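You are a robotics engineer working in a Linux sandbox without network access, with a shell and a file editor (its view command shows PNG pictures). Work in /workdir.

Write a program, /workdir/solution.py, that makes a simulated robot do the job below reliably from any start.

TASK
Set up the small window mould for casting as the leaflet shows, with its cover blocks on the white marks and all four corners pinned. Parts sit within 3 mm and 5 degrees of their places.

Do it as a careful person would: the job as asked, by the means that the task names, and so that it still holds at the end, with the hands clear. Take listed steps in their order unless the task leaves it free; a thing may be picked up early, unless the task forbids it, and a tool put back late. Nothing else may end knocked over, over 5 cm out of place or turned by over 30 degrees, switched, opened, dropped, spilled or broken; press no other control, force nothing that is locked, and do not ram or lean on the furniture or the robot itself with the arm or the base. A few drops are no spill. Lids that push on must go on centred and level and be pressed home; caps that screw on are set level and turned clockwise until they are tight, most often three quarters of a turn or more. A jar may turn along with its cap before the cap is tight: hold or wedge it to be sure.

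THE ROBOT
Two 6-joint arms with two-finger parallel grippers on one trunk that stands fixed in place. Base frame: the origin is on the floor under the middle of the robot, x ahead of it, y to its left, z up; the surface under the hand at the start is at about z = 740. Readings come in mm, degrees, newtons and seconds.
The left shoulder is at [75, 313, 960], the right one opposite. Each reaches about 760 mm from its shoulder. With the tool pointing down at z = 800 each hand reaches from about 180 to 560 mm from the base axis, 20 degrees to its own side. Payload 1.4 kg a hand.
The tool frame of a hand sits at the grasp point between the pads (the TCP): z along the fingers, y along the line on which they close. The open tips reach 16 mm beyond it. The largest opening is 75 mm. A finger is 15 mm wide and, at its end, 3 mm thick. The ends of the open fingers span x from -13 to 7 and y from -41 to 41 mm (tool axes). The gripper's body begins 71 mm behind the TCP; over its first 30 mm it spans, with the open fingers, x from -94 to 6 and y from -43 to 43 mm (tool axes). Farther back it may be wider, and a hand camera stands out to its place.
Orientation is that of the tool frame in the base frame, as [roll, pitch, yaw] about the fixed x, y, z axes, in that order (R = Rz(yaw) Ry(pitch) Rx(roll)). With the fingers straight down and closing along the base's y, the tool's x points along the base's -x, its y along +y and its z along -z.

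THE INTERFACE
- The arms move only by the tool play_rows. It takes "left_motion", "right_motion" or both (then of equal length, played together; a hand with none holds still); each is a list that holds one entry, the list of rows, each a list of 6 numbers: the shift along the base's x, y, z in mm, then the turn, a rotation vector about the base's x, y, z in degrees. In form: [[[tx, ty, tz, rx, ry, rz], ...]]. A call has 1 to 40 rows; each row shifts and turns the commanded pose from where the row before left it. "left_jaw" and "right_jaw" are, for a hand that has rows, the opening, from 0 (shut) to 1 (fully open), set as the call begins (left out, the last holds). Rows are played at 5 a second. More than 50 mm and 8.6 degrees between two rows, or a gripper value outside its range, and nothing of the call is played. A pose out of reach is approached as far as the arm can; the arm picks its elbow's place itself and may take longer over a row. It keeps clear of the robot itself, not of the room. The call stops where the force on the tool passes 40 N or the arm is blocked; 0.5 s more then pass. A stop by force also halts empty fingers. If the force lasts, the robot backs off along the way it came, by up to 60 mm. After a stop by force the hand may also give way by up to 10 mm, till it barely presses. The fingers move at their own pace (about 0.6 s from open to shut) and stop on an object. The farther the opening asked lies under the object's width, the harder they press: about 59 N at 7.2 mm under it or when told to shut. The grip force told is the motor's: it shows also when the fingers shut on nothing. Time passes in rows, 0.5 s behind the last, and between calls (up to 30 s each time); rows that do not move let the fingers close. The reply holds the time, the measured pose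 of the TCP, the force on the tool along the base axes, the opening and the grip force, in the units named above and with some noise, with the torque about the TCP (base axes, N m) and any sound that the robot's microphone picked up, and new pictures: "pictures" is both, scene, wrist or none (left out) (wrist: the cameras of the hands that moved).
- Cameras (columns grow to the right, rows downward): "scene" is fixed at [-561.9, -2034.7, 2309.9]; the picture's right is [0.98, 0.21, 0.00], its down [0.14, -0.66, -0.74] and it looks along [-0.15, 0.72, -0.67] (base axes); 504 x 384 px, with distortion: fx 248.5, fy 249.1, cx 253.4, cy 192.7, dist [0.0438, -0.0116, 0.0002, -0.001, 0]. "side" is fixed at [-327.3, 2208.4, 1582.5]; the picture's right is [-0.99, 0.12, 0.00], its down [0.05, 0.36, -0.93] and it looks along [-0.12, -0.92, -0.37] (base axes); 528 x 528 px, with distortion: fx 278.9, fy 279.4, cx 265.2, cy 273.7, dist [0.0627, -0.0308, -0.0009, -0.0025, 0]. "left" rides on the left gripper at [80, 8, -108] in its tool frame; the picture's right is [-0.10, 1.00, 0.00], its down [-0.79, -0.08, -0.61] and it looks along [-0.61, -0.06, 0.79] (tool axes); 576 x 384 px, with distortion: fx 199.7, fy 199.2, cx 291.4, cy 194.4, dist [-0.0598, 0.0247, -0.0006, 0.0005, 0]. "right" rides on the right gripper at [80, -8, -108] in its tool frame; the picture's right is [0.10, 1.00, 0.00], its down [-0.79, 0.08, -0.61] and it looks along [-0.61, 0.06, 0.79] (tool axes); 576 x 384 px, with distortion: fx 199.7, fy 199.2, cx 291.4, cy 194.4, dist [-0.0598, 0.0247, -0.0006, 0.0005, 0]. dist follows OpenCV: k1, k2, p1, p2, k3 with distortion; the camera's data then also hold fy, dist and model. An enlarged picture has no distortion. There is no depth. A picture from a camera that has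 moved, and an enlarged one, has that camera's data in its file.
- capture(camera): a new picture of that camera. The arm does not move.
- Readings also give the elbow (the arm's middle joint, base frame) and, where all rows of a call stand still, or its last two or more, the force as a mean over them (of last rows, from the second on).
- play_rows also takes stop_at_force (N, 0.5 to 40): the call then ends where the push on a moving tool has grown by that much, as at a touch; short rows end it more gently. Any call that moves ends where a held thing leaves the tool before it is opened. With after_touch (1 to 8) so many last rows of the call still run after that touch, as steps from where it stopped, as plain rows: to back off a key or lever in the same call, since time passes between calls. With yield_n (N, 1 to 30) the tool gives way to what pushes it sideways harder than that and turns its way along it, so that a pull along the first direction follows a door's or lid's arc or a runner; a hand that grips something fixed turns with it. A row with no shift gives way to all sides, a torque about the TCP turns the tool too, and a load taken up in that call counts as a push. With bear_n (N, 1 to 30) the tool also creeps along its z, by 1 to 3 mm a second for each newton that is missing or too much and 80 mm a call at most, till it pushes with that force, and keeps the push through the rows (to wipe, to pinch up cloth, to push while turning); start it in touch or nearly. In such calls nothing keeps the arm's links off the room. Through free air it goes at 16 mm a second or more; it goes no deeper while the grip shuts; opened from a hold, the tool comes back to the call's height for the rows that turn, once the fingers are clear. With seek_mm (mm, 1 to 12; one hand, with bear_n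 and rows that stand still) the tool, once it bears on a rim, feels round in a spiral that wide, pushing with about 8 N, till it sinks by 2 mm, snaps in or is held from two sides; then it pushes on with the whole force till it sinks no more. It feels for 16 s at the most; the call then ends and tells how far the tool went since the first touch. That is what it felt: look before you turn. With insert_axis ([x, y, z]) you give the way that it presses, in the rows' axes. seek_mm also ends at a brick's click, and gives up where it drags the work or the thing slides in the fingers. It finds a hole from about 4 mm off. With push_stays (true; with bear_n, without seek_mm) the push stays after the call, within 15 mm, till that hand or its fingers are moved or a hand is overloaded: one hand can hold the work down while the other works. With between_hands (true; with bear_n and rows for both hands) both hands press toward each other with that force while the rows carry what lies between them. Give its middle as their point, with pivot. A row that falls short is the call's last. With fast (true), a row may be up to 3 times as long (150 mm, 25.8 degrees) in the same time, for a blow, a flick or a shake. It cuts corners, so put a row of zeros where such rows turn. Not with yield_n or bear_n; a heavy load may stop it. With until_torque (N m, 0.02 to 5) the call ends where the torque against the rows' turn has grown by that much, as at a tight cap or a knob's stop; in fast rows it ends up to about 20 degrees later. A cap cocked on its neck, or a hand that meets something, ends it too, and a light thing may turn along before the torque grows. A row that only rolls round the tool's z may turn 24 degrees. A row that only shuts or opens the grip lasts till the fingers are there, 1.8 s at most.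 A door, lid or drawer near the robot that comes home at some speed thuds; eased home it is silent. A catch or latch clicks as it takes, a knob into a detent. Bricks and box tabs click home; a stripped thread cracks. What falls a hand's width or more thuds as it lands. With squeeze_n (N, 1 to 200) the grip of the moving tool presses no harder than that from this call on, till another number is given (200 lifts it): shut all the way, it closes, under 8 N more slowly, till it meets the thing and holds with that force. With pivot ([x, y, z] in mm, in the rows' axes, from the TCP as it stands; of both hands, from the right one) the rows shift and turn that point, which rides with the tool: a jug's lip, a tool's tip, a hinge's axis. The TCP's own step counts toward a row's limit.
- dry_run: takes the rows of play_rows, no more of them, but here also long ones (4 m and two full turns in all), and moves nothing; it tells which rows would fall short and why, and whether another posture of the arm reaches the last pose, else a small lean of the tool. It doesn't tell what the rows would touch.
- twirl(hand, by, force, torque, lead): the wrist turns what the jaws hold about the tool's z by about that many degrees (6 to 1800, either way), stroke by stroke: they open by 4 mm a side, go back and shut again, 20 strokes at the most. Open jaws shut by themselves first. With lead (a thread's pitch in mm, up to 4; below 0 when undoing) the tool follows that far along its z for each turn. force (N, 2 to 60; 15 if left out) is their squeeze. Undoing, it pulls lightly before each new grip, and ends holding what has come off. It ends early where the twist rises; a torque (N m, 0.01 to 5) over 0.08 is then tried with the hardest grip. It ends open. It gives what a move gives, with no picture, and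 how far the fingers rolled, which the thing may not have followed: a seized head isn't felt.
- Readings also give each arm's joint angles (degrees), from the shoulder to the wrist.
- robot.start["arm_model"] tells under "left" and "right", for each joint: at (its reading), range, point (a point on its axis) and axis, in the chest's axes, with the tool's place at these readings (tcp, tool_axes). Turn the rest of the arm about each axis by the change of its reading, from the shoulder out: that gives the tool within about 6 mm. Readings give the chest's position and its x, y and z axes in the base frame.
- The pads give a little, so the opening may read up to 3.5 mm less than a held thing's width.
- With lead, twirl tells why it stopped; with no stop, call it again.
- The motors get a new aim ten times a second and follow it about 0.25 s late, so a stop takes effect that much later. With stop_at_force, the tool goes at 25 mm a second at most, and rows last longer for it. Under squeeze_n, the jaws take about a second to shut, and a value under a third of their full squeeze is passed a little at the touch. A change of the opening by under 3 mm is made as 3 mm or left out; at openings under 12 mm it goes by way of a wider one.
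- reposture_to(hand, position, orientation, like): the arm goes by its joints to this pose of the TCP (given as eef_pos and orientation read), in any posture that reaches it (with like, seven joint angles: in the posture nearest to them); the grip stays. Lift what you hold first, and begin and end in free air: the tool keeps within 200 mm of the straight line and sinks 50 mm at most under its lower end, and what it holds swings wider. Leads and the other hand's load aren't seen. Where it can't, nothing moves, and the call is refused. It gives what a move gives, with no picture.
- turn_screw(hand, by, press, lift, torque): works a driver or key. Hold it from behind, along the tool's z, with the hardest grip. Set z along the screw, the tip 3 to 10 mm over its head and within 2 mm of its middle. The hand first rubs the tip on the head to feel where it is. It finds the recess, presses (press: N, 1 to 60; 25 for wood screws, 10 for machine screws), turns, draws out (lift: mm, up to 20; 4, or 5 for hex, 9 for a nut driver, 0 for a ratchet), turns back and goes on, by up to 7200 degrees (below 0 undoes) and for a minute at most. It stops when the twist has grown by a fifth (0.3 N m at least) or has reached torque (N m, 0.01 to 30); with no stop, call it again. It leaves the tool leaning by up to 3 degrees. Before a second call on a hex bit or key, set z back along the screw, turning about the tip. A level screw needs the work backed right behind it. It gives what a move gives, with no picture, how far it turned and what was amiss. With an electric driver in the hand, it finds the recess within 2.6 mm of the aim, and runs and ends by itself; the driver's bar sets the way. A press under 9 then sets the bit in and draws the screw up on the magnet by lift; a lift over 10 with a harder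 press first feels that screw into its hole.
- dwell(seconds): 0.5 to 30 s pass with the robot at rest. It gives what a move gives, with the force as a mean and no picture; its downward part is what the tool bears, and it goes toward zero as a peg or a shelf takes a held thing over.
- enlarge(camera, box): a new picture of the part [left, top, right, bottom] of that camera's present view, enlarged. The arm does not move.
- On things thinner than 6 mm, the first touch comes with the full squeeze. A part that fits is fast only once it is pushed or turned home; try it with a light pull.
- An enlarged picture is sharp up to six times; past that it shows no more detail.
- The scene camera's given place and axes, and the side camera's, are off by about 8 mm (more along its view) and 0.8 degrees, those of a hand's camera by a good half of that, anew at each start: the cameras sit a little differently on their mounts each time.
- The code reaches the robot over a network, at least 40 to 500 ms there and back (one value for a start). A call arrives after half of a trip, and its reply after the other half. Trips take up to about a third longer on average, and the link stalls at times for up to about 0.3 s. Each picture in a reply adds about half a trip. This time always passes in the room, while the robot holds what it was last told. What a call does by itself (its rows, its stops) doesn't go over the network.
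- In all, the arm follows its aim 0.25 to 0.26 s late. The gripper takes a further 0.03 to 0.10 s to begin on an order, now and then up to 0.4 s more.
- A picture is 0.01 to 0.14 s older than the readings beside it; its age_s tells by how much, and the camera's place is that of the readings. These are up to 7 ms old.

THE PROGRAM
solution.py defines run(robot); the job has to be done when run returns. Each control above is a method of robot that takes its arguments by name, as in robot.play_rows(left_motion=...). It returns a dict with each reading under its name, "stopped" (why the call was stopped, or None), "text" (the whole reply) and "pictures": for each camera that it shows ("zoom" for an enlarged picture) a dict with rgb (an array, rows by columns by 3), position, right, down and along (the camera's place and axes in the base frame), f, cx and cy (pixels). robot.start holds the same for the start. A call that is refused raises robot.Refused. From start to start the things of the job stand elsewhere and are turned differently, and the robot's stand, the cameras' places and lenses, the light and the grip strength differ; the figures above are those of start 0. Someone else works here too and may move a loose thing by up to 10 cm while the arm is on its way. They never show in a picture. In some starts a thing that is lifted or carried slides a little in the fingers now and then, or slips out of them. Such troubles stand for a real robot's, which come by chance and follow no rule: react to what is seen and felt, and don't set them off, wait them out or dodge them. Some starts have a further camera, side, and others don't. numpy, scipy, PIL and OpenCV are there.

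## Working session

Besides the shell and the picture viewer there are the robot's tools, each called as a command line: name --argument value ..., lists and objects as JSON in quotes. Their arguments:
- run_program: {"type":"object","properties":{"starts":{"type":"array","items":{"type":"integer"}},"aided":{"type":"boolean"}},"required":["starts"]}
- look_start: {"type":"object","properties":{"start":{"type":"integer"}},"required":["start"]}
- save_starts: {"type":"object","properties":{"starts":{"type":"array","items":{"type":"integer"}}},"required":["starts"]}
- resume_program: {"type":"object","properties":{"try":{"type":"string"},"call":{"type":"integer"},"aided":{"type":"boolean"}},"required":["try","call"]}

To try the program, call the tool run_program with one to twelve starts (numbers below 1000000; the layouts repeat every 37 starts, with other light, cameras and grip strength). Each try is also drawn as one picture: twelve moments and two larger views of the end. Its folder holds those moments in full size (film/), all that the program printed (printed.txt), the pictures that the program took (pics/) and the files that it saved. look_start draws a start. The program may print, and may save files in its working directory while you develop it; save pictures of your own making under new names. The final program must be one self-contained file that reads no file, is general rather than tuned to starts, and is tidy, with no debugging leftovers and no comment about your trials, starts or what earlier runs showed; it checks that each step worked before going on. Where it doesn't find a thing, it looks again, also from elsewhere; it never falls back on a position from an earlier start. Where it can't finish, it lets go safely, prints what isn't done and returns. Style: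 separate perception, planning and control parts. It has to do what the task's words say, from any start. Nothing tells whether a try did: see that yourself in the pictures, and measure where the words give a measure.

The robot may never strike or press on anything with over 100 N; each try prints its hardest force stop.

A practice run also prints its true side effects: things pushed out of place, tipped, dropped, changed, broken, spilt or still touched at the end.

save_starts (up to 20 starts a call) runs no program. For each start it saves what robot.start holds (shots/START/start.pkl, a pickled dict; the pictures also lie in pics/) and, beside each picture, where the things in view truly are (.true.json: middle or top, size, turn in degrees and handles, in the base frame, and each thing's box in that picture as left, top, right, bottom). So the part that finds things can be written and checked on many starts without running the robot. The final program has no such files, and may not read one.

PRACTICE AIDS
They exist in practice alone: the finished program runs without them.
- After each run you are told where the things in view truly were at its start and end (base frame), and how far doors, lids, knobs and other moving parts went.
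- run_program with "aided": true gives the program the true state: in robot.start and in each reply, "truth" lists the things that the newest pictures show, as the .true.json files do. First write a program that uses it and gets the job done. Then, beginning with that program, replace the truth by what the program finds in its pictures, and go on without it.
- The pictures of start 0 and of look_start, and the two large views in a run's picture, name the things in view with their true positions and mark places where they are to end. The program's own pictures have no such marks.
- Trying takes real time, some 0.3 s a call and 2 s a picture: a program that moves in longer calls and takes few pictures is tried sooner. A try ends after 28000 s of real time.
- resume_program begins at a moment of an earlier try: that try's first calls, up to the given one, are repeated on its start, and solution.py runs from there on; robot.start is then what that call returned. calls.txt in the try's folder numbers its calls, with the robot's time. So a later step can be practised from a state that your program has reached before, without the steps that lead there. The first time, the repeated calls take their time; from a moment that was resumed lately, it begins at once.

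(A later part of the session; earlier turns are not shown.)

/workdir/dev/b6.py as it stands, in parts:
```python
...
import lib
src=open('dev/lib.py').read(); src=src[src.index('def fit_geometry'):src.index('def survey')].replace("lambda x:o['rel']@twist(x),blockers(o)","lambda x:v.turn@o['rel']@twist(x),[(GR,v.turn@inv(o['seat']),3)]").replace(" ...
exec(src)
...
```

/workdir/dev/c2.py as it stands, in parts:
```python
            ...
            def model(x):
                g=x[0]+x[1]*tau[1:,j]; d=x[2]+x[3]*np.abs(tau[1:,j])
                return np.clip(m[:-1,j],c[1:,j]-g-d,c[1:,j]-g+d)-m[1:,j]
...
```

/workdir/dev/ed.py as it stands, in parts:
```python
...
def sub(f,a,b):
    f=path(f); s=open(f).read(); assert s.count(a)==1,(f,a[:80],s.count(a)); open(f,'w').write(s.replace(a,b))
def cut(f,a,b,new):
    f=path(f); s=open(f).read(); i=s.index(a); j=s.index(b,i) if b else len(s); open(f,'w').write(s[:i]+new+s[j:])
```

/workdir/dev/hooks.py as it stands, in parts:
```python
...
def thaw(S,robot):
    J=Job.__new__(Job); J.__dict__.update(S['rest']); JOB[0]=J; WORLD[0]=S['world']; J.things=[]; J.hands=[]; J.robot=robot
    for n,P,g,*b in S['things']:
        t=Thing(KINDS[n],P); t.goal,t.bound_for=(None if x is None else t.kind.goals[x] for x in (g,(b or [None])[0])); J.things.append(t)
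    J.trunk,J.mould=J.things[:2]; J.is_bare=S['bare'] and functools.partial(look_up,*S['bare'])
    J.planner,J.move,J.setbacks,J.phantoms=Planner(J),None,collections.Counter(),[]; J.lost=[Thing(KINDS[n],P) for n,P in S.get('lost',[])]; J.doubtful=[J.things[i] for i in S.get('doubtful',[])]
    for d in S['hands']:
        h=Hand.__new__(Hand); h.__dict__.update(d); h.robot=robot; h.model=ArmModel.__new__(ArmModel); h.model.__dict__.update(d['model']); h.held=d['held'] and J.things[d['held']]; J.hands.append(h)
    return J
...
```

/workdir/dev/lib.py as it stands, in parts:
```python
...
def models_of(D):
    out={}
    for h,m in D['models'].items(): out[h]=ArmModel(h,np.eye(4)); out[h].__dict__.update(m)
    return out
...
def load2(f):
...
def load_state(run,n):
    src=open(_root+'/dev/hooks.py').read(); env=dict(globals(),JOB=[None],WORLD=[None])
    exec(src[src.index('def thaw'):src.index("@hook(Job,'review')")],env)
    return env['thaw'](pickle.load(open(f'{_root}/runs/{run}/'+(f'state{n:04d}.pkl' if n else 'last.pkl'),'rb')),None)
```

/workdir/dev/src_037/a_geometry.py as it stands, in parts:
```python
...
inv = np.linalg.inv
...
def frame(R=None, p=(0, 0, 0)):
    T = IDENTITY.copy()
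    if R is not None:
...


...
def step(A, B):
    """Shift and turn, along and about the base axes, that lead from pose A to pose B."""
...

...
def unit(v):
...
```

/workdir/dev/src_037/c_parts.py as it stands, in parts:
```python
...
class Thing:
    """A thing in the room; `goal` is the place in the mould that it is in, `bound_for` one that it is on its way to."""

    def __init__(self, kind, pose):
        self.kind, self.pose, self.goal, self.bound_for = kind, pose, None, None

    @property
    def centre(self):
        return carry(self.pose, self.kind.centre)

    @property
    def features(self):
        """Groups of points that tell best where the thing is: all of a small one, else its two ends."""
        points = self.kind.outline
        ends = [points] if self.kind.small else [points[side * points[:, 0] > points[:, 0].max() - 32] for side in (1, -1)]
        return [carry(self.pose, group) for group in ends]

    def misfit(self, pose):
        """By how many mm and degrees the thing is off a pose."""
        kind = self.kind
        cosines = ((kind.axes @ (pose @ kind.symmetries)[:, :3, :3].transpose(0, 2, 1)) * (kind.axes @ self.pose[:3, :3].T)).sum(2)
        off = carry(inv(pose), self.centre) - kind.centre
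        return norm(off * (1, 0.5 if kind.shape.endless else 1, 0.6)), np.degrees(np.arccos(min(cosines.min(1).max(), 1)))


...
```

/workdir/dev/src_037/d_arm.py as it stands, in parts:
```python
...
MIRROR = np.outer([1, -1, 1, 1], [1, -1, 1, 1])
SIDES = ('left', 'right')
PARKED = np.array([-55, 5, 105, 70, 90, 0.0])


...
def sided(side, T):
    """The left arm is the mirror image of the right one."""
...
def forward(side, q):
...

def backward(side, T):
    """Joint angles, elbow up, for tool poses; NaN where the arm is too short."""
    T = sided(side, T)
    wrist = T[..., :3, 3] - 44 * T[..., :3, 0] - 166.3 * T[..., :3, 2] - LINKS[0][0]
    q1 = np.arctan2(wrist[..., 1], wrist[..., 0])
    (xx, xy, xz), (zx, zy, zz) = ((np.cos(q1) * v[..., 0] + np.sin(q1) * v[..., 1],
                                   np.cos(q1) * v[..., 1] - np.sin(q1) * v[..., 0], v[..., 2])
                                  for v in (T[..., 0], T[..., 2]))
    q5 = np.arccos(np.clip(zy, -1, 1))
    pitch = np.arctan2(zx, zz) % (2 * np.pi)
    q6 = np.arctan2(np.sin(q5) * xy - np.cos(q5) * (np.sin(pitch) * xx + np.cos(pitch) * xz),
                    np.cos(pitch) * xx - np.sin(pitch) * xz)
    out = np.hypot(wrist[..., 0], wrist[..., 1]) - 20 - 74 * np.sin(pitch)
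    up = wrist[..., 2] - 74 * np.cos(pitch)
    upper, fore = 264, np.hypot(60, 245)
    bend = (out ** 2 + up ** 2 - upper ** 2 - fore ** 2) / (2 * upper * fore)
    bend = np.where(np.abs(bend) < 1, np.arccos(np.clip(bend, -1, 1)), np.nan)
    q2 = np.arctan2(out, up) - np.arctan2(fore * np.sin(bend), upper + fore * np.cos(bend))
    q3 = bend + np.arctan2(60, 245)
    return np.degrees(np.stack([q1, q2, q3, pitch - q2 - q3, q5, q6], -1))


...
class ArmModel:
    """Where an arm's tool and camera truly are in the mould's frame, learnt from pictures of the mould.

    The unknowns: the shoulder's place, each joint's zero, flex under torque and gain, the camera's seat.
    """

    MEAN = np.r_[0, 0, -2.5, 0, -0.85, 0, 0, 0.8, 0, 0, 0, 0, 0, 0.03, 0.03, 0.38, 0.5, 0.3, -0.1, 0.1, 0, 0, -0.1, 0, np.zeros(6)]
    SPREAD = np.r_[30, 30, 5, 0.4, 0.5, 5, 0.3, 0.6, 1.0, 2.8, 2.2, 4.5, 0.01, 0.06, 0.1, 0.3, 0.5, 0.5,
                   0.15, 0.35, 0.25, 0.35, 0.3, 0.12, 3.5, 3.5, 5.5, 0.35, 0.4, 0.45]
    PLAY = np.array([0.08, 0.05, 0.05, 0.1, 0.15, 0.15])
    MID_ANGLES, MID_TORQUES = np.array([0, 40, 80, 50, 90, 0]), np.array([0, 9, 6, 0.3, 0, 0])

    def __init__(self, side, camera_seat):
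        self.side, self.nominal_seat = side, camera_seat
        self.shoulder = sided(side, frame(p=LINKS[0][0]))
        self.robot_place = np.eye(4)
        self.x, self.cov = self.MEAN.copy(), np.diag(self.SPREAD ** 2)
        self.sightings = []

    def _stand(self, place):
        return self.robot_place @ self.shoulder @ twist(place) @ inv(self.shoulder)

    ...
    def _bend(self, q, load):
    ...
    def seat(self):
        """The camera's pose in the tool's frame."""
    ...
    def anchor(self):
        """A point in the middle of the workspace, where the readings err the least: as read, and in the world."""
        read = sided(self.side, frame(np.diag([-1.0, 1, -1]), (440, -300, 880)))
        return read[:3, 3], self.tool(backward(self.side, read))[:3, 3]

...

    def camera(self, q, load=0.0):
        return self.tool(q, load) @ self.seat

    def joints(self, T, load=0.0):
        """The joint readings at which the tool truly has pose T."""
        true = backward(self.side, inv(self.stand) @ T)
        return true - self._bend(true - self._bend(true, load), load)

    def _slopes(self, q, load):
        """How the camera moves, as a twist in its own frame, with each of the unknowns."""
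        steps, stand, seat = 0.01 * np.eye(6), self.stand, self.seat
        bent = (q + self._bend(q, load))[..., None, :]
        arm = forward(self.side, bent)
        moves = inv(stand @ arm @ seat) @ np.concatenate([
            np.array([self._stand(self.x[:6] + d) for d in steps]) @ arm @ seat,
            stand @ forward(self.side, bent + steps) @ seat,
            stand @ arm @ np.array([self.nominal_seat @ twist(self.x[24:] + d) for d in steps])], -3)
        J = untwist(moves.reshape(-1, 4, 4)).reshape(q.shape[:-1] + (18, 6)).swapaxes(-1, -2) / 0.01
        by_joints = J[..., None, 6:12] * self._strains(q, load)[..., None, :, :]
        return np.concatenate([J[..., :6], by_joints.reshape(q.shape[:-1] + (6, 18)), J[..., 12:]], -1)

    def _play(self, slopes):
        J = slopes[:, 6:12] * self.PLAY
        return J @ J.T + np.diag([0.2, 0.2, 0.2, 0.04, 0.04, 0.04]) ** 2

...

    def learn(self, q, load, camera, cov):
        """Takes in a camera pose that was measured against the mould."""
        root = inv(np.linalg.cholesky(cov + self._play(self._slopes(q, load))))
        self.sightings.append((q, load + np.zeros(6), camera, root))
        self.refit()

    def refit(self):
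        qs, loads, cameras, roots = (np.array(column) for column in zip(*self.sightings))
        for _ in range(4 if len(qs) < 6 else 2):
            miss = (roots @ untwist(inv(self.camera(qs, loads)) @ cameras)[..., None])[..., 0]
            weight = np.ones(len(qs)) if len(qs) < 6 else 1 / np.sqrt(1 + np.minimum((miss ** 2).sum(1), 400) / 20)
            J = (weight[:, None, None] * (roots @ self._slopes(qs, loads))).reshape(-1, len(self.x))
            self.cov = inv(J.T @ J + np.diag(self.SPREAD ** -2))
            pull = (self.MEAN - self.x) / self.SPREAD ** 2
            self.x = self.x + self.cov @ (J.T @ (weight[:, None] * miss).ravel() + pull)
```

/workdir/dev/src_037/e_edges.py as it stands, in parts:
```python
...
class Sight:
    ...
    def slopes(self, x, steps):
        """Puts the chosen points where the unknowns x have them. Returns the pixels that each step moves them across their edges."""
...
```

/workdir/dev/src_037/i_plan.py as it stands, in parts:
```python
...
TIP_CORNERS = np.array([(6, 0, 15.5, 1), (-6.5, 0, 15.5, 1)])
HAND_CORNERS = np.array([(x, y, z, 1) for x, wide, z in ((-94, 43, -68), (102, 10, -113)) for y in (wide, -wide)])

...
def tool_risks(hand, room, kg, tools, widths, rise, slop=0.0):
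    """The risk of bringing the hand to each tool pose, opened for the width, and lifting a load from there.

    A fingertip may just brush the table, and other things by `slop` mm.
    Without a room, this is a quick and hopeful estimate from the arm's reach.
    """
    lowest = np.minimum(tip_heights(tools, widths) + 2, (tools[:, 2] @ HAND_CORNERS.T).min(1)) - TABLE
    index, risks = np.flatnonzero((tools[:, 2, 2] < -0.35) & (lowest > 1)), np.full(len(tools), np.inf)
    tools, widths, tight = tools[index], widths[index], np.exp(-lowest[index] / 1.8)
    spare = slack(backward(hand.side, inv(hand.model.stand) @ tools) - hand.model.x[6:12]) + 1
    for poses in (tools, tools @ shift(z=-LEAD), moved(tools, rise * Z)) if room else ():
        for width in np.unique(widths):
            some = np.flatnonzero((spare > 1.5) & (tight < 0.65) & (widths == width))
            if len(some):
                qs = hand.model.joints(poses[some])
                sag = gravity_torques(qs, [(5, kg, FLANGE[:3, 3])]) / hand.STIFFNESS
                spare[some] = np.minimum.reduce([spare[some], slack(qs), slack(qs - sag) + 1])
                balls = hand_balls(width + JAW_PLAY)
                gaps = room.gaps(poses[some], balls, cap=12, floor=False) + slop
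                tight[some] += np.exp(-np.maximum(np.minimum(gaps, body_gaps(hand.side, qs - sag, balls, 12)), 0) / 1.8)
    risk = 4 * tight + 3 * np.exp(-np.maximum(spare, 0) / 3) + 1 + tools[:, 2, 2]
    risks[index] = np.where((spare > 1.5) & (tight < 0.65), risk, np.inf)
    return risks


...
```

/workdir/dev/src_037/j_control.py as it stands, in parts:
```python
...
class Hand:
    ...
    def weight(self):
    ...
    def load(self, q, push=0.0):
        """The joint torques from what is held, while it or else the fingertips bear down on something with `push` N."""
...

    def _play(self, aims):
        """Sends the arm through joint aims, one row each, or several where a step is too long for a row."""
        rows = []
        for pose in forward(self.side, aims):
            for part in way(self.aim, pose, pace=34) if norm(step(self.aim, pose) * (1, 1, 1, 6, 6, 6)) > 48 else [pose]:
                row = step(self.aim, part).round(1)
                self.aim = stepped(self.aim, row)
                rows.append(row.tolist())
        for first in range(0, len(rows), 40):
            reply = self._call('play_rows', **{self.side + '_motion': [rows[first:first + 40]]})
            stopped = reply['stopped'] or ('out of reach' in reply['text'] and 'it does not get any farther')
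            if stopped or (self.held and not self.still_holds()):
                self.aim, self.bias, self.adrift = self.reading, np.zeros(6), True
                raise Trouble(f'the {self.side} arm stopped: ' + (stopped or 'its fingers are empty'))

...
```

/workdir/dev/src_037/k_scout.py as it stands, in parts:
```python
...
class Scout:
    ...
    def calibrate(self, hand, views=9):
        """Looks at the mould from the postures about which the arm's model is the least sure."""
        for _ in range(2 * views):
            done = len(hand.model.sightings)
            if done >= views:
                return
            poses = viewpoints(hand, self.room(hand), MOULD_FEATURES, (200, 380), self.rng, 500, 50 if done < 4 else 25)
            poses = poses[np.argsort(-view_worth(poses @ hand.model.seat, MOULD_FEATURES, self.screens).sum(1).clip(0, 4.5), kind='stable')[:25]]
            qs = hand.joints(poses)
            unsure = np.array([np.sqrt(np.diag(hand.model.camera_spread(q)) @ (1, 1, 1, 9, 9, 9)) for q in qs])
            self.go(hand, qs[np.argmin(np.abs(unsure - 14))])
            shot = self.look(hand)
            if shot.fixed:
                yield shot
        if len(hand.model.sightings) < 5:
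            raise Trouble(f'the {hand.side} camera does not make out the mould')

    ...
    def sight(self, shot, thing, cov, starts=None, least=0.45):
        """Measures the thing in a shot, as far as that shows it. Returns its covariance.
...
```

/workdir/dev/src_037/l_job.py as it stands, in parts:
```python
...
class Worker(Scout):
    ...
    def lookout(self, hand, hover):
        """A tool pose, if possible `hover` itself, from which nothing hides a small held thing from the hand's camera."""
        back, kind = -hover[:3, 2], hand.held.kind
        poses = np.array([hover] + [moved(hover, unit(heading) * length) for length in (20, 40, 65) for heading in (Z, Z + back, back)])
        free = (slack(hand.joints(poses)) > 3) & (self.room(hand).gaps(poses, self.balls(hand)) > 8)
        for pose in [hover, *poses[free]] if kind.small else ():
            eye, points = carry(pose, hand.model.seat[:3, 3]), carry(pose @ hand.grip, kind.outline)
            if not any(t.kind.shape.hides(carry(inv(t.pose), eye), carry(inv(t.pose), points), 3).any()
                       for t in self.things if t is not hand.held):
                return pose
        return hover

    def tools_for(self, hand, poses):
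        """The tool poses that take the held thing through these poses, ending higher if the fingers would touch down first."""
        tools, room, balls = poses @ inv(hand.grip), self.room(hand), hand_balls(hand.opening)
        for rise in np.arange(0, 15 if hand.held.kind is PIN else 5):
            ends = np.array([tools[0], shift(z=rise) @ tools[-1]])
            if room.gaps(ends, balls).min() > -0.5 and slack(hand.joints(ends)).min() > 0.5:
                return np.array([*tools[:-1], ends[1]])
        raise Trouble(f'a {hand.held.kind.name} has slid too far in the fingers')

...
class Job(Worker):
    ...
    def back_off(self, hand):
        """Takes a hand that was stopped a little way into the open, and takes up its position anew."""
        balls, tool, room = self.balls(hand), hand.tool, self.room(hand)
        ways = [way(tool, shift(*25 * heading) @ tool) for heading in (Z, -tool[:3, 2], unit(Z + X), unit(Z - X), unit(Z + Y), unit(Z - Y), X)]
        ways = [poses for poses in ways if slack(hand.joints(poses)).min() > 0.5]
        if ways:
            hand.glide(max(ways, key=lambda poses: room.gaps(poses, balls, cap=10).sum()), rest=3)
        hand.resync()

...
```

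```bash
cd /workdir && cat src/h_room.py src/a_geometry.py; grep -n "slack(" src/*.py | cut -c1-60; cat dev/ed.py
```

```text
# ============================================================================ planning: free space and routes

@functools.lru_cache(64)
def hand_balls(opening):
    """Spheres (x, y, z, radius) that fill the hand, in the tool's frame."""
    rows = ((13.5, 1.7, -5.5), (10.5, 2, -8), (6.5, 2.4, -10.5), (2, 2.8, -15), (-3, 3.2, -19), (-9, 4, -23), (-17, 5.3, -32),
            (-27, 8, -40), (-41, 11.5, -56), (-57, 14, -78))
    finger = [(x, r, z, r) for z, r, far in rows for x in np.linspace(far, 6.5 - r, 4 if z > 5 else 5)]
    finger += [(x, y, 15.5, 0) for x in (6, -6.5) for y in (0, 2.5)] + [(-84, y, -52, 10) for y in (5, 18)]
    finger = np.array(finger) + (0, opening / 2, 0, 0)
    body = [(x, y, -86, 19) for x in (-79, -56, -32, -9) for y in (-34, -11, 11, 34)]
    body += [(x, y, z, 9) for x in (-90, 2) for y in (-43, 43) for z in (-75, -97)]
    body += [(-44, 0, -125, 36), (-44, 0, -166, 45), (60, 0, -126, 14), (25, 0, -126, 14)]
    body += [(89, y, -124, 17) for y in (-16, 0, 16)]
    return np.vstack([finger, finger * (1, -1, 1, 1), body])


def held_balls(kind, grip):
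    return np.c_[carry(grip, kind.outline), np.zeros(len(kind.outline))]


def arm_boxes(model, q):
    """An arm's upper arm, forearm and hand as (pose, boxes)."""
    links = link_frames(q)
    return [(model.stand @ sided(model.side, links[1]), np.array([[(-55, -55, 0), (55, 55, 264)]])),
            (model.stand @ sided(model.side, links[2]), np.array([[(-115, -60, -60), (60, 60, 315)]])),
            (model.tool(q), np.array([[(-115, -75, -230), (127, 75, -58)], [(-95, -32, -58), (10, 32, -22)], [(-38, -16, -22), (10, 16, 18)]]))]


class Room:
    """Obstacles, as posed boxes over a level floor."""

    ROOMY = 34.0

    def __init__(self, posed_boxes, floor=TABLE):
        self.floor, self.boxes = floor, []
        for pose, boxes in posed_boxes:
            for low, high in boxes:
                corners = carry(pose, box(*np.c_[low, high].ravel()))
                self.boxes.append((inv(pose @ shift(*(low + high) / 2)), (high - low) / 2, corners.min(0), corners.max(0)))

    def gaps(self, poses, balls, cap=ROOMY, floor=True):
        """For each pose, how far the spheres that ride on it stay from all obstacles, up to cap."""
        centres = (poses[:, :3, :3] @ balls[:, :3].T + poses[:, :3, 3:]).transpose(1, 0, 2).reshape(3, -1).astype(np.float32)
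        radii = np.tile(balls[:, 3], len(poses)).astype(np.float32)
        gap = np.minimum(centres[2] - radii - (self.floor if floor else -np.inf), cap)
        lows, highs = centres - (radii + cap), centres + (radii + cap)
        least, most = lows.min(1), highs.max(1)
        for back, half, low, high in self.boxes:
            if (least < high).all() and (most > low).all():
                near = np.flatnonzero((lows[2] < high[2]) & (highs[0] > low[0]) & (lows[0] < high[0])
                                      & (highs[1] > low[1]) & (lows[1] < high[1]))
                outside = np.abs(carry(back, centres[:, near].T)) - half
                distance = norm(np.maximum(outside, 0), axis=1) + np.minimum(outside.max(1, initial=-99), 0)
                gap[near] = np.minimum(gap[near], distance - radii[near])
        return gap.reshape(len(poses), -1).min(1)


BODY = Room([(np.eye(4), TRUNK.boxes)])


def body_gaps(side, qs, balls, cap=Room.ROOMY):
    """How far the hand is from where its controller, which goes by the readings, halts it before the trunk."""
    poses, gaps = forward(side, qs), np.full(len(qs), float(cap))
    near = poses[:, 0, 3] < 350
    if near.any():
        gaps[near] = BODY.gaps(poses[near], balls, cap + 8) - 8
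    return gaps


def moved(poses, by):
    poses = np.array(poses)
    poses[..., :3, 3] += by
    return poses


def stride(poses, qs):
    """The size of the steps between neighbouring poses: mm, with turns counted in."""
    chord = norm(np.diff(poses[:, :3, :3], axis=0), axis=(1, 2)) / np.sqrt(8)
    return np.max([norm(np.diff(poses[:, :3, 3], axis=0), axis=1), 10 * np.degrees(np.arcsin(np.minimum(chord, 1))),
                   5 * np.abs(np.diff(qs, axis=0)).max(1)], axis=0)


def plan_route(hand, room, balls, goal, rng, least=4.0):
    """Joint readings from where the hand is to the goal readings, with the gap at each, or None.

    A lazily checked roadmap of poses around both ends and between them. Narrow stretches cost more,
    and so do, as the search goes on, the legs that are still unchecked.
    """
    ends = np.array([hand.q, goal])
    A, B = hand.tools(ends)

    def gaps_at(qs):
        return np.minimum(room.gaps(hand.tools(qs), balls), body_gaps(hand.side, qs, balls))

    least = min(least, gaps_at(ends).min() - 0.7)
    for spread in (1.0, 2.5):
        vias = [moved(T, heading * length) for T in (A, B) for length in (35, 75, 130)
                for heading in (Z, X, -T[:3, 2], unit(X + Z), unit(X + Y + Z), unit(X - Y + Z))]
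        vias += [moved(T, rng.normal(size=3) * (25, 25, 10)) for T in (A, B) for _ in range(int(8 * (spread - 1)))]
        for share in rng.uniform(size=int(16 * spread ** 2)):
            via = moved(stepped(A, step(A, B) * share), rng.normal(size=3) * (45, 45, 0) * spread)
            vias.append(moved(via, (0, 0, max(rng.uniform(90, 130 + 70 * spread) - via[2, 3], 0))))
        nodes = hand.joints(np.array(vias))
        nodes = nodes[slack(nodes) > 2]
        nodes = np.vstack([ends, nodes[gaps_at(nodes) > least] if len(nodes) else nodes])
        places = hand.tools(nodes)[:, :3, 3]
        lengths = 15 + np.maximum(norm(places[:, None] - places, axis=2), 5 * np.abs(nodes[:, None] - nodes).max(2))
        costs, checked = np.full(lengths.shape, np.nan), {}
        for count in range(250):
            guess = np.where(np.isnan(costs), lengths * (1 + count / 10 + (count / 50) ** 3), costs)
            total, before = dijkstra(np.where(np.isfinite(guess), guess, 0), indices=1, return_predecessors=True)
            if not np.isfinite(total[0]):
                break
            chain = [0]
            while chain[-1] != 1:
                chain.append(before[chain[-1]])
            legs = list(zip(chain, chain[1:]))
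            fresh = [leg for leg in legs if leg not in checked]
            if not fresh:
                return tuple(np.concatenate([checked[leg][k] for leg in legs]) for k in (0, 1))
            i, j = fresh[-(count % 2)]
            qs = np.linspace(nodes[i], nodes[j], int(lengths[i, j] / 7) + 2)
            gaps = gaps_at(qs)
            checked[i, j], checked[j, i] = (qs, gaps), (qs[::-1], gaps[::-1])
            tight = np.mean(10 * (1 - gaps / Room.ROOMY) ** 2 + 70 * np.exp(-np.maximum(gaps, 0) / 5))
            costs[i, j] = costs[j, i] = lengths[i, j] * (1 + tight) if gaps.min() > least else np.inf
    return None


# ============================================================================ planning: where to look from

DOWN = np.diag([-1.0, 1.0, -1.0])


def tool_turn(yaw, lean, roll=0.0):
    """Fingers down, leaning forward by `lean` and sideways by `roll`, heading `yaw`."""
    return rot('z', yaw) @ rot('y', -lean) @ rot('x', roll) @ DOWN


def viewpoints(hand, room, targets, distances, rng, count=600, least=20.0):
    """Random, reachable and free tool poses whose camera has one of the targets in front of the fingers."""
    shoulder, poses = hand.model.shoulder_place, []
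    for target in targets[rng.integers(len(targets), size=count)]:
        heading = np.degrees(np.arctan2(*(target - shoulder)[1::-1]))
        R = tool_turn(heading + rng.uniform(-80, 80), rng.uniform(-35, 45), rng.normal() * 14)
        gaze = unit(np.array([rng.normal() * 0.25, rng.uniform(-0.6, -0.25), 1]))
        poses.append(frame(R, target - R @ carry(hand.model.seat, gaze * rng.uniform(*distances))))
    poses = np.array(poses)
    poses = poses[slack(hand.joints(poses)) > 7]
    if len(poses):
        poses = poses[room.gaps(poses, hand_balls(40), cap=least + 1) > least]
    return poses[body_gaps(hand.side, hand.joints(poses), hand_balls(40), 9) > 8] if len(poses) else poses
"""Sets up the small window mould: cover blocks, rods, grille bars, core frame, walls, pins.

Parts: geometry and part models, perception, the arm's model, control, planning, the job.
Units are mm and degrees; poses are 4x4 matrices.
"""
import collections
import contextlib
import functools
import itertools

import cv2
import numpy as np
from scipy import ndimage
from scipy.linalg import block_diag
from scipy.sparse.csgraph import dijkstra
from scipy.spatial import ConvexHull
from scipy.spatial.transform import Rotation

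inv = np.linalg.inv
norm = np.linalg.norm
IDENTITY = np.eye(4)


# ============================================================================ geometry

def rot(axis, deg):
    c, s = np.cos(np.radians(deg)), np.sin(np.radians(deg))
    if axis == 'x':
        return np.array([[1, 0, 0], [0, c, -s], [0, s, c]])
    if axis == 'y':
        return np.array([[c, 0, s], [0, 1, 0], [-s, 0, c]])
    return np.array([[c, -s, 0], [s, c, 0], [0, 0, 1]])


def frame(R=None, p=(0, 0, 0)):
    T = IDENTITY.copy()
    if R is not None:
        T[:3, :3] = R
    T[:3, 3] = p
    return T


def shift(x=0.0, y=0.0, z=0.0):
    return frame(p=(x, y, z))


def flat(x, y, z, yaw=0.0):
    return frame(rot('z', yaw), (x, y, z))


def rotvec(R):
    return np.degrees(Rotation.from_matrix(R).as_rotvec())


def twist(v):
    """The pose of a shift and a rotation vector."""
    return frame(cv2.Rodrigues(np.radians(np.asarray(v[3:6], float)))[0], v[:3])


def untwist(T):
    return np.concatenate([T[..., :3, 3], rotvec(T[..., :3, :3])], -1)


def step(A, B):
    """Shift and turn, along and about the base axes, that lead from pose A to pose B."""
    return np.r_[B[:3, 3] - A[:3, 3], rotvec(B[:3, :3] @ A[:3, :3].T)]


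def stepped(A, v):
    return frame(twist(v)[:3, :3] @ A[:3, :3], A[:3, 3] + v[:3])


def way(start, *ends, pace=2.5):
    """Poses that lead from start through the ends in straight steps of `pace` mm at most."""
    poses = []
    for end in ends:
        v = step(start, end)
        count = int(max(norm(v[:3]), 4 * norm(v[3:])) / pace) + 1
        poses += [stepped(start, v * (i + 1) / count) for i in range(count)]
        start = end
    return np.array(poses)


def carry(T, points):
    return np.asarray(points, float) @ T[:3, :3].T + T[:3, 3]


def yaw_of(T):
    return np.degrees(np.arctan2(T[1, 0], T[0, 0]))


def lean_of(T):
    return np.degrees(np.arccos(np.clip(T[2, 2], -1, 1)))


def wrap(deg, period=360.0):
    return (deg + period / 2) % period - period / 2


def unit(v):
    return v / np.maximum(norm(v, axis=-1, keepdims=True), 1e-9)


src/d_arm.py:58:def slack(q):
src/h_room.py:106:        nodes = nodes[slack(nodes) > 2]
src/h_room.py:151:    poses = poses[slack(hand.joints(poses)
src/i_plan.py:44:    spare = slack(backward(hand.side, inv(h
src/i_plan.py:51:                spare[some] = np.minimum.re
src/j_control.py:124:        if slack(qs).min() < 0.5:
src/l_job.py:112:        free = (slack(hand.joints(poses)) >
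src/l_job.py:125:            if room.gaps(ends, balls).min()
src/l_job.py:252:        ways = [poses for poses in ways if 
def path(f): return f if f.startswith('dev/') else 'src/'+f+('' if f.endswith('.py') else '.py')
def sub(f,a,b):
    f=path(f); s=open(f).read(); assert s.count(a)==1,(f,a[:80],s.count(a)); open(f,'w').write(s.replace(a,b))
def cut(f,a,b,new):
    f=path(f); s=open(f).read(); i=s.index(a); j=s.index(b,i) if b else len(s); open(f,'w').write(s[:i]+new+s[j:])
```

```bash
cd /workdir && export OMP_NUM_THREADS=1 && cat > dev/ee.py <<'E'
from ed import *
sub('d_arm',"SIDES = ('left', 'right')\n","SIDES = ('left', 'right')\nUPPER_ARM, FOREARM, CRANK = 264.0, np.hypot(60, 245), np.degrees(np.arctan2(60, 245))\n")
sub('d_arm','''def backward(side, T):''','''def span_of(q):
    """The line from the shoulder to the wrist in the arm's plane, as the complex number up + i * out."""
    return UPPER_ARM * np.exp(1j * np.radians(q[..., 1])) + FOREARM * np.exp(1j * np.radians(q[..., 1] + q[..., 2] - CRANK))


def with_span(q, span):
    """The joint angles, elbow up, that give this span and leave the tool's turn as it is; NaN where the arm is too short."""
    with np.errstate(invalid='ignore'):
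        bend = np.arccos((np.abs(span) ** 2 - UPPER_ARM ** 2 - FOREARM ** 2) / (2 * UPPER_ARM * FOREARM))
        q2, q3 = np.angle(span / (UPPER_ARM + FOREARM * np.exp(1j * bend)), deg=True), np.degrees(bend) + CRANK
    return np.stack([q[..., 0], q2, q3, q[..., 1:4].sum(-1) - q2 - q3, q[..., 4], q[..., 5]], -1)


def backward(side, T):''')
cut('d_arm',"    upper, fore = 264","\n\ndef slack","    return with_span(np.degrees(np.stack([q1, 0 * q1, 0 * q1, pitch, q5, q6], -1)), up + 1j * out)\n")
sub('d_arm','''each joint's zero, flex under torque and gain, the camera's seat.
''','''each joint's zero, flex under torque and gain, the camera's seat.

    In the middle of the workspace the readings are right all the same, because the tool is offset to make up
    for those errors. The joints make that offset to first order only, so a stretched arm falls short.
''')
sub('d_arm','''np.array([0, 9, 6, 0.3, 0, 0])
''','''np.array([0, 9, 6, 0.3, 0, 0])
    MIDDLE = backward('right', frame(np.diag([-1.0, 1, -1]), (440, -300, 880)))
    DAMPING = 1.2
''')
sub('d_arm',"        self.sightings = []\n","        self.sightings, self.offset = [], np.zeros(3)\n")
sub('d_arm','''    @property
    def stand(self):''','''    def _stretch(self, q):
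        """The span, the room u that it has to grow, and the number K for which the arm falls short by K / u."""
        span, bearing = span_of(q), np.radians(q[..., 0])
        level = self.offset[0] * np.cos(bearing) + self.offset[1] * np.sin(bearing)
        along = (span.real * self.offset[2] + span.imag * level) / np.abs(span)
        return span, UPPER_ARM + FOREARM + self.DAMPING - np.abs(span), np.maximum(along * (along + 2 * self.DAMPING), 0) / 4

    def _true_joints(self, q, load):
        q = q + self._bend(q, load)
        span, room, K = self._stretch(q)
        return with_span(q, span * (1 - K / room / np.abs(span)))

    def _bent_joints(self, T):
        """The readings for tool pose T, with the joints' own errors still in them."""
        q = backward(self.side, inv(self.stand) @ T)
        span, room, K = self._stretch(q)
        with np.errstate(invalid='ignore'):
            return with_span(q, span * (1 + (room - np.sqrt(room ** 2 - 4 * K)) / 2 / np.abs(span)))

    @property
    def stand(self):''')
cut('d_arm',"        read = sided(self.side, frame(np.diag","    def camera(self",'''        return forward(self.side, self.MIDDLE)[:3, 3], self.tool(self.MIDDLE)[:3, 3]

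    def tool(self, q, load=0.0):
        return self.stand @ forward(self.side, self._true_joints(q, load))

''')
cut('d_arm',"        true = backward(self.side, inv(self.stand) @ T)","    def _slopes",'''        bent = self._bent_joints(T)
        return bent - self._bend(bent - self._bend(bent, load), load)

    def rough_joints(self, T):
        return self._bent_joints(T) - self.x[6:12]

    def slack(self, q):
        """How many degrees the joints are from a limit, or the elbow from where stretching it gains no more reach."""
        straightest = CRANK + 7.1 * np.sqrt(np.maximum(np.sqrt(self._stretch(q)[2]) - self.DAMPING, 0))
        return np.fmin(slack(q), q[..., 2] - straightest)

''')
cut('d_arm',"    def _play(self, slopes)","    def learn",'''    def _play(self, q, slopes):
        """The covariance of what the model leaves unexplained."""
        J, outward = slopes[:, 6:12] * self.PLAY, unit(slopes[:, 7:10] @ (1, -2, 1))
        _, room, K = self._stretch(q)
        J = np.c_[J, outward * (5 + 0.15 * K) / room]
        return J @ J.T + np.diag([0.2, 0.2, 0.2, 0.04, 0.04, 0.04]) ** 2

    def camera_spread(self, q):
        """Covariance of the camera's pose, as a twist in its own frame."""
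        J = self._slopes(q, 0.0)
        return J @ self.cov @ J.T + self._play(q, J)

''')
sub('d_arm',"self._play(self._slopes(q, load))","self._play(q, self._slopes(q, load))")
sub('d_arm','''(weight[:, None] * miss).ravel() + pull)
''','''(weight[:, None] * miss).ravel() + pull)
            erring = self.MIDDLE + self._bend(self.MIDDLE, 0.0) * (0, 0, 1, 1, 1, 1)
            self.offset = (forward('right', self.MIDDLE) - forward('right', erring))[:3, 3]
''')
sub('h_room',"nodes[slack(nodes) > 2]","nodes[hand.model.slack(nodes) > 2]")
sub('h_room',"    poses = poses[slack(hand.joints(poses)) > 7]\n","    qs = hand.joints(poses)\n    poses = poses[(slack(qs) > 7) & (qs[:, 2] > 42)]\n")
sub('i_plan',"spare = slack(backward(hand.side, inv(hand.model.stand) @ tools) - hand.model.x[6:12]) + 1","spare = hand.model.slack(hand.model.rough_joints(tools)) + 1")
sub('i_plan',"[spare[some], slack(qs), slack(qs - sag) + 1]","[spare[some], hand.model.slack(qs), slack(qs - sag) + 1]")
sub('i_plan',"for x, wide, z in ((-94, 43, -68), (102, 10, -113))","for x, wide, z in ((-94, 43, -68), (-92, 43, -52), (102, 10, -113))")
sub('j_control','''    def _play(self, aims):''','''    def reaches(self, poses, spare=0.5):
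        return self.model.slack(self.joints(poses)) > spare

    def _play(self, aims):''')
sub('l_job',"(slack(hand.joints(poses)) > 3) &","hand.reaches(poses, 3) &")
sub('l_job',"slack(hand.joints(ends)).min() > 0.5","hand.reaches(ends).all()")
sub('l_job',"slack(hand.joints(poses)).min() > 0.5]","hand.reaches(poses).all()]")
sub('dev/hooks.py',"h.held=d['held'] and","h.model.offset=d['model'].get('offset',np.zeros(3)); 'offset' in d['model'] or [h.model.refit() for _ in range(3)]; h.held=d['held'] and")
sub('dev/lib.py',"out[h].__dict__.update(m)","out[h].__dict__.update(m); 'offset' in m or [out[h].refit() for _ in range(3)]")
E
python dev/ee.py && cat > dev/q2.py <<'E'
from lib import *
A=pickle.load(open('dev/sight.pkl','rb')); far=pickle.load(open('dev/far.pkl','rb'))
d=A['037_start1','right']; M=ArmModel('right',np.eye(4)); M.__dict__.update(d); M.sightings=[s for s in d['sightings'] if s[0][2]>46]
for _ in range(4): M.refit()
print(M.offset,M.x[:12])
for q,c in far: print(q.round(),step(M.tool(q),c@inv(M.seat)).round(1),(M.joints(M.tool(q))-q).round(1)[:3],M.slack(q).round(1))
S,D=load2('runs/042_start1')
for n in sorted(S): q=S[n]['q']; print(q.round(),step(M.tool(q),S[n]['camera']@inv(M.seat)).round(1))
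q=np.array([s[0] for s in M.sightings]); print(np.abs(M.joints(M.tool(q))-q).max(), np.abs(backward('left',forward('left',q))-q).max())
E
python dev/q2.py
```

```text
[-28.55  -2.83   4.35] [-23.98 -24.66   3.22  -0.28  -1.     2.06   0.01   0.44   0.2   -6.92  -0.48   1.86]
[ 1. 68. 50. 31. 90. -1.] [-0.6 -0.5  0.6  0.2  0.5  0.5] [ 0. -0. -0.] 10.9
[ 1. 67. 50. 31. 90. -2.] [-0.4 -0.7  0.4  0.3  0.3  0.3] [ 0. -0. -0.] 11.4
[ 1. 70. 45. 33. 90. -2.] [ 0.9 -1.3  0.3  0.4  0.4  0.2] [ 0. -0. -0.] 6.6
[ 1. 72. 42. 34. 90. -2.] [ 0.3 -0.3  0.1  0.3  0.4  0.3] [ 0. -0. -0.] 3.7
[ 1. 75. 40. 34. 90. -2.] [0.8 0.1 0.2 0.3 0.3 0.3] [ 0. -0. -0.] 0.9
[ 1. 78. 34. 37. 90. -2.] [-0.3 -0.   0.2  0.3  0.4  0.2] [ 0.  -5.1 10.5] -4.7
[ 1. 79. 31. 37. 90. -1.] [ 0.6 -0.5  0.2  0.3  0.4  0.3] [ 0.  -8.8 18. ] -7.6
[  5.  69.  33.  46.  66. -38.] [ 3.   0.7  1.3 -0.2 -0.2  0.1]
[  5.  69.  33.  46.  66. -38.] [ 3.1  1.6 -1.   0.   0.2 -0.1]
[  5.  56.  59.  33.  66. -38.] [ 0.3 -0.1 -0.1 -0.1 -0.  -0.1]
[  5.  61.  49.  38.  66. -38.] [ 0.5  0.9 -0.9  0.2 -0.1 -0.1]
[  5.  64.  43.  41.  66. -38.] [ 0.3  0.8 -0.5  0.1 -0.1 -0. ]
[  5.  66.  40.  43.  66. -38.] [ 1.3  0.2 -0.6 -0.1  0.2 -0.1]
[  5.  69.  32.  46.  66. -38.] [ 3.6  0.7 -1.3  0.2  0.1 -0.1]
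[  5.  73.  26.  50.  66. -38.] [ 9.5  1.2  0.9  0.1  0.1 -0. ]
[  5.  70.  32.  47.  66. -38.] [ 1.1  1.2  0.5 -0.1 -0.1  0.2]
[  5.  74.  23.  51.  66. -38.] [15.9  2.4  3.2 -0.3  0.1  0. ]
[  5.  73.  25.  49.  66. -38.] [ 2.  -0.2  0.3 -0.2  0.  -0.1]
[  5.  69.  34.  46.  66. -38.] [-0.   0.2 -1.5  0.2  0.1 -0.1]
0.0008864019988550353 1.3500311979441904e-13
```

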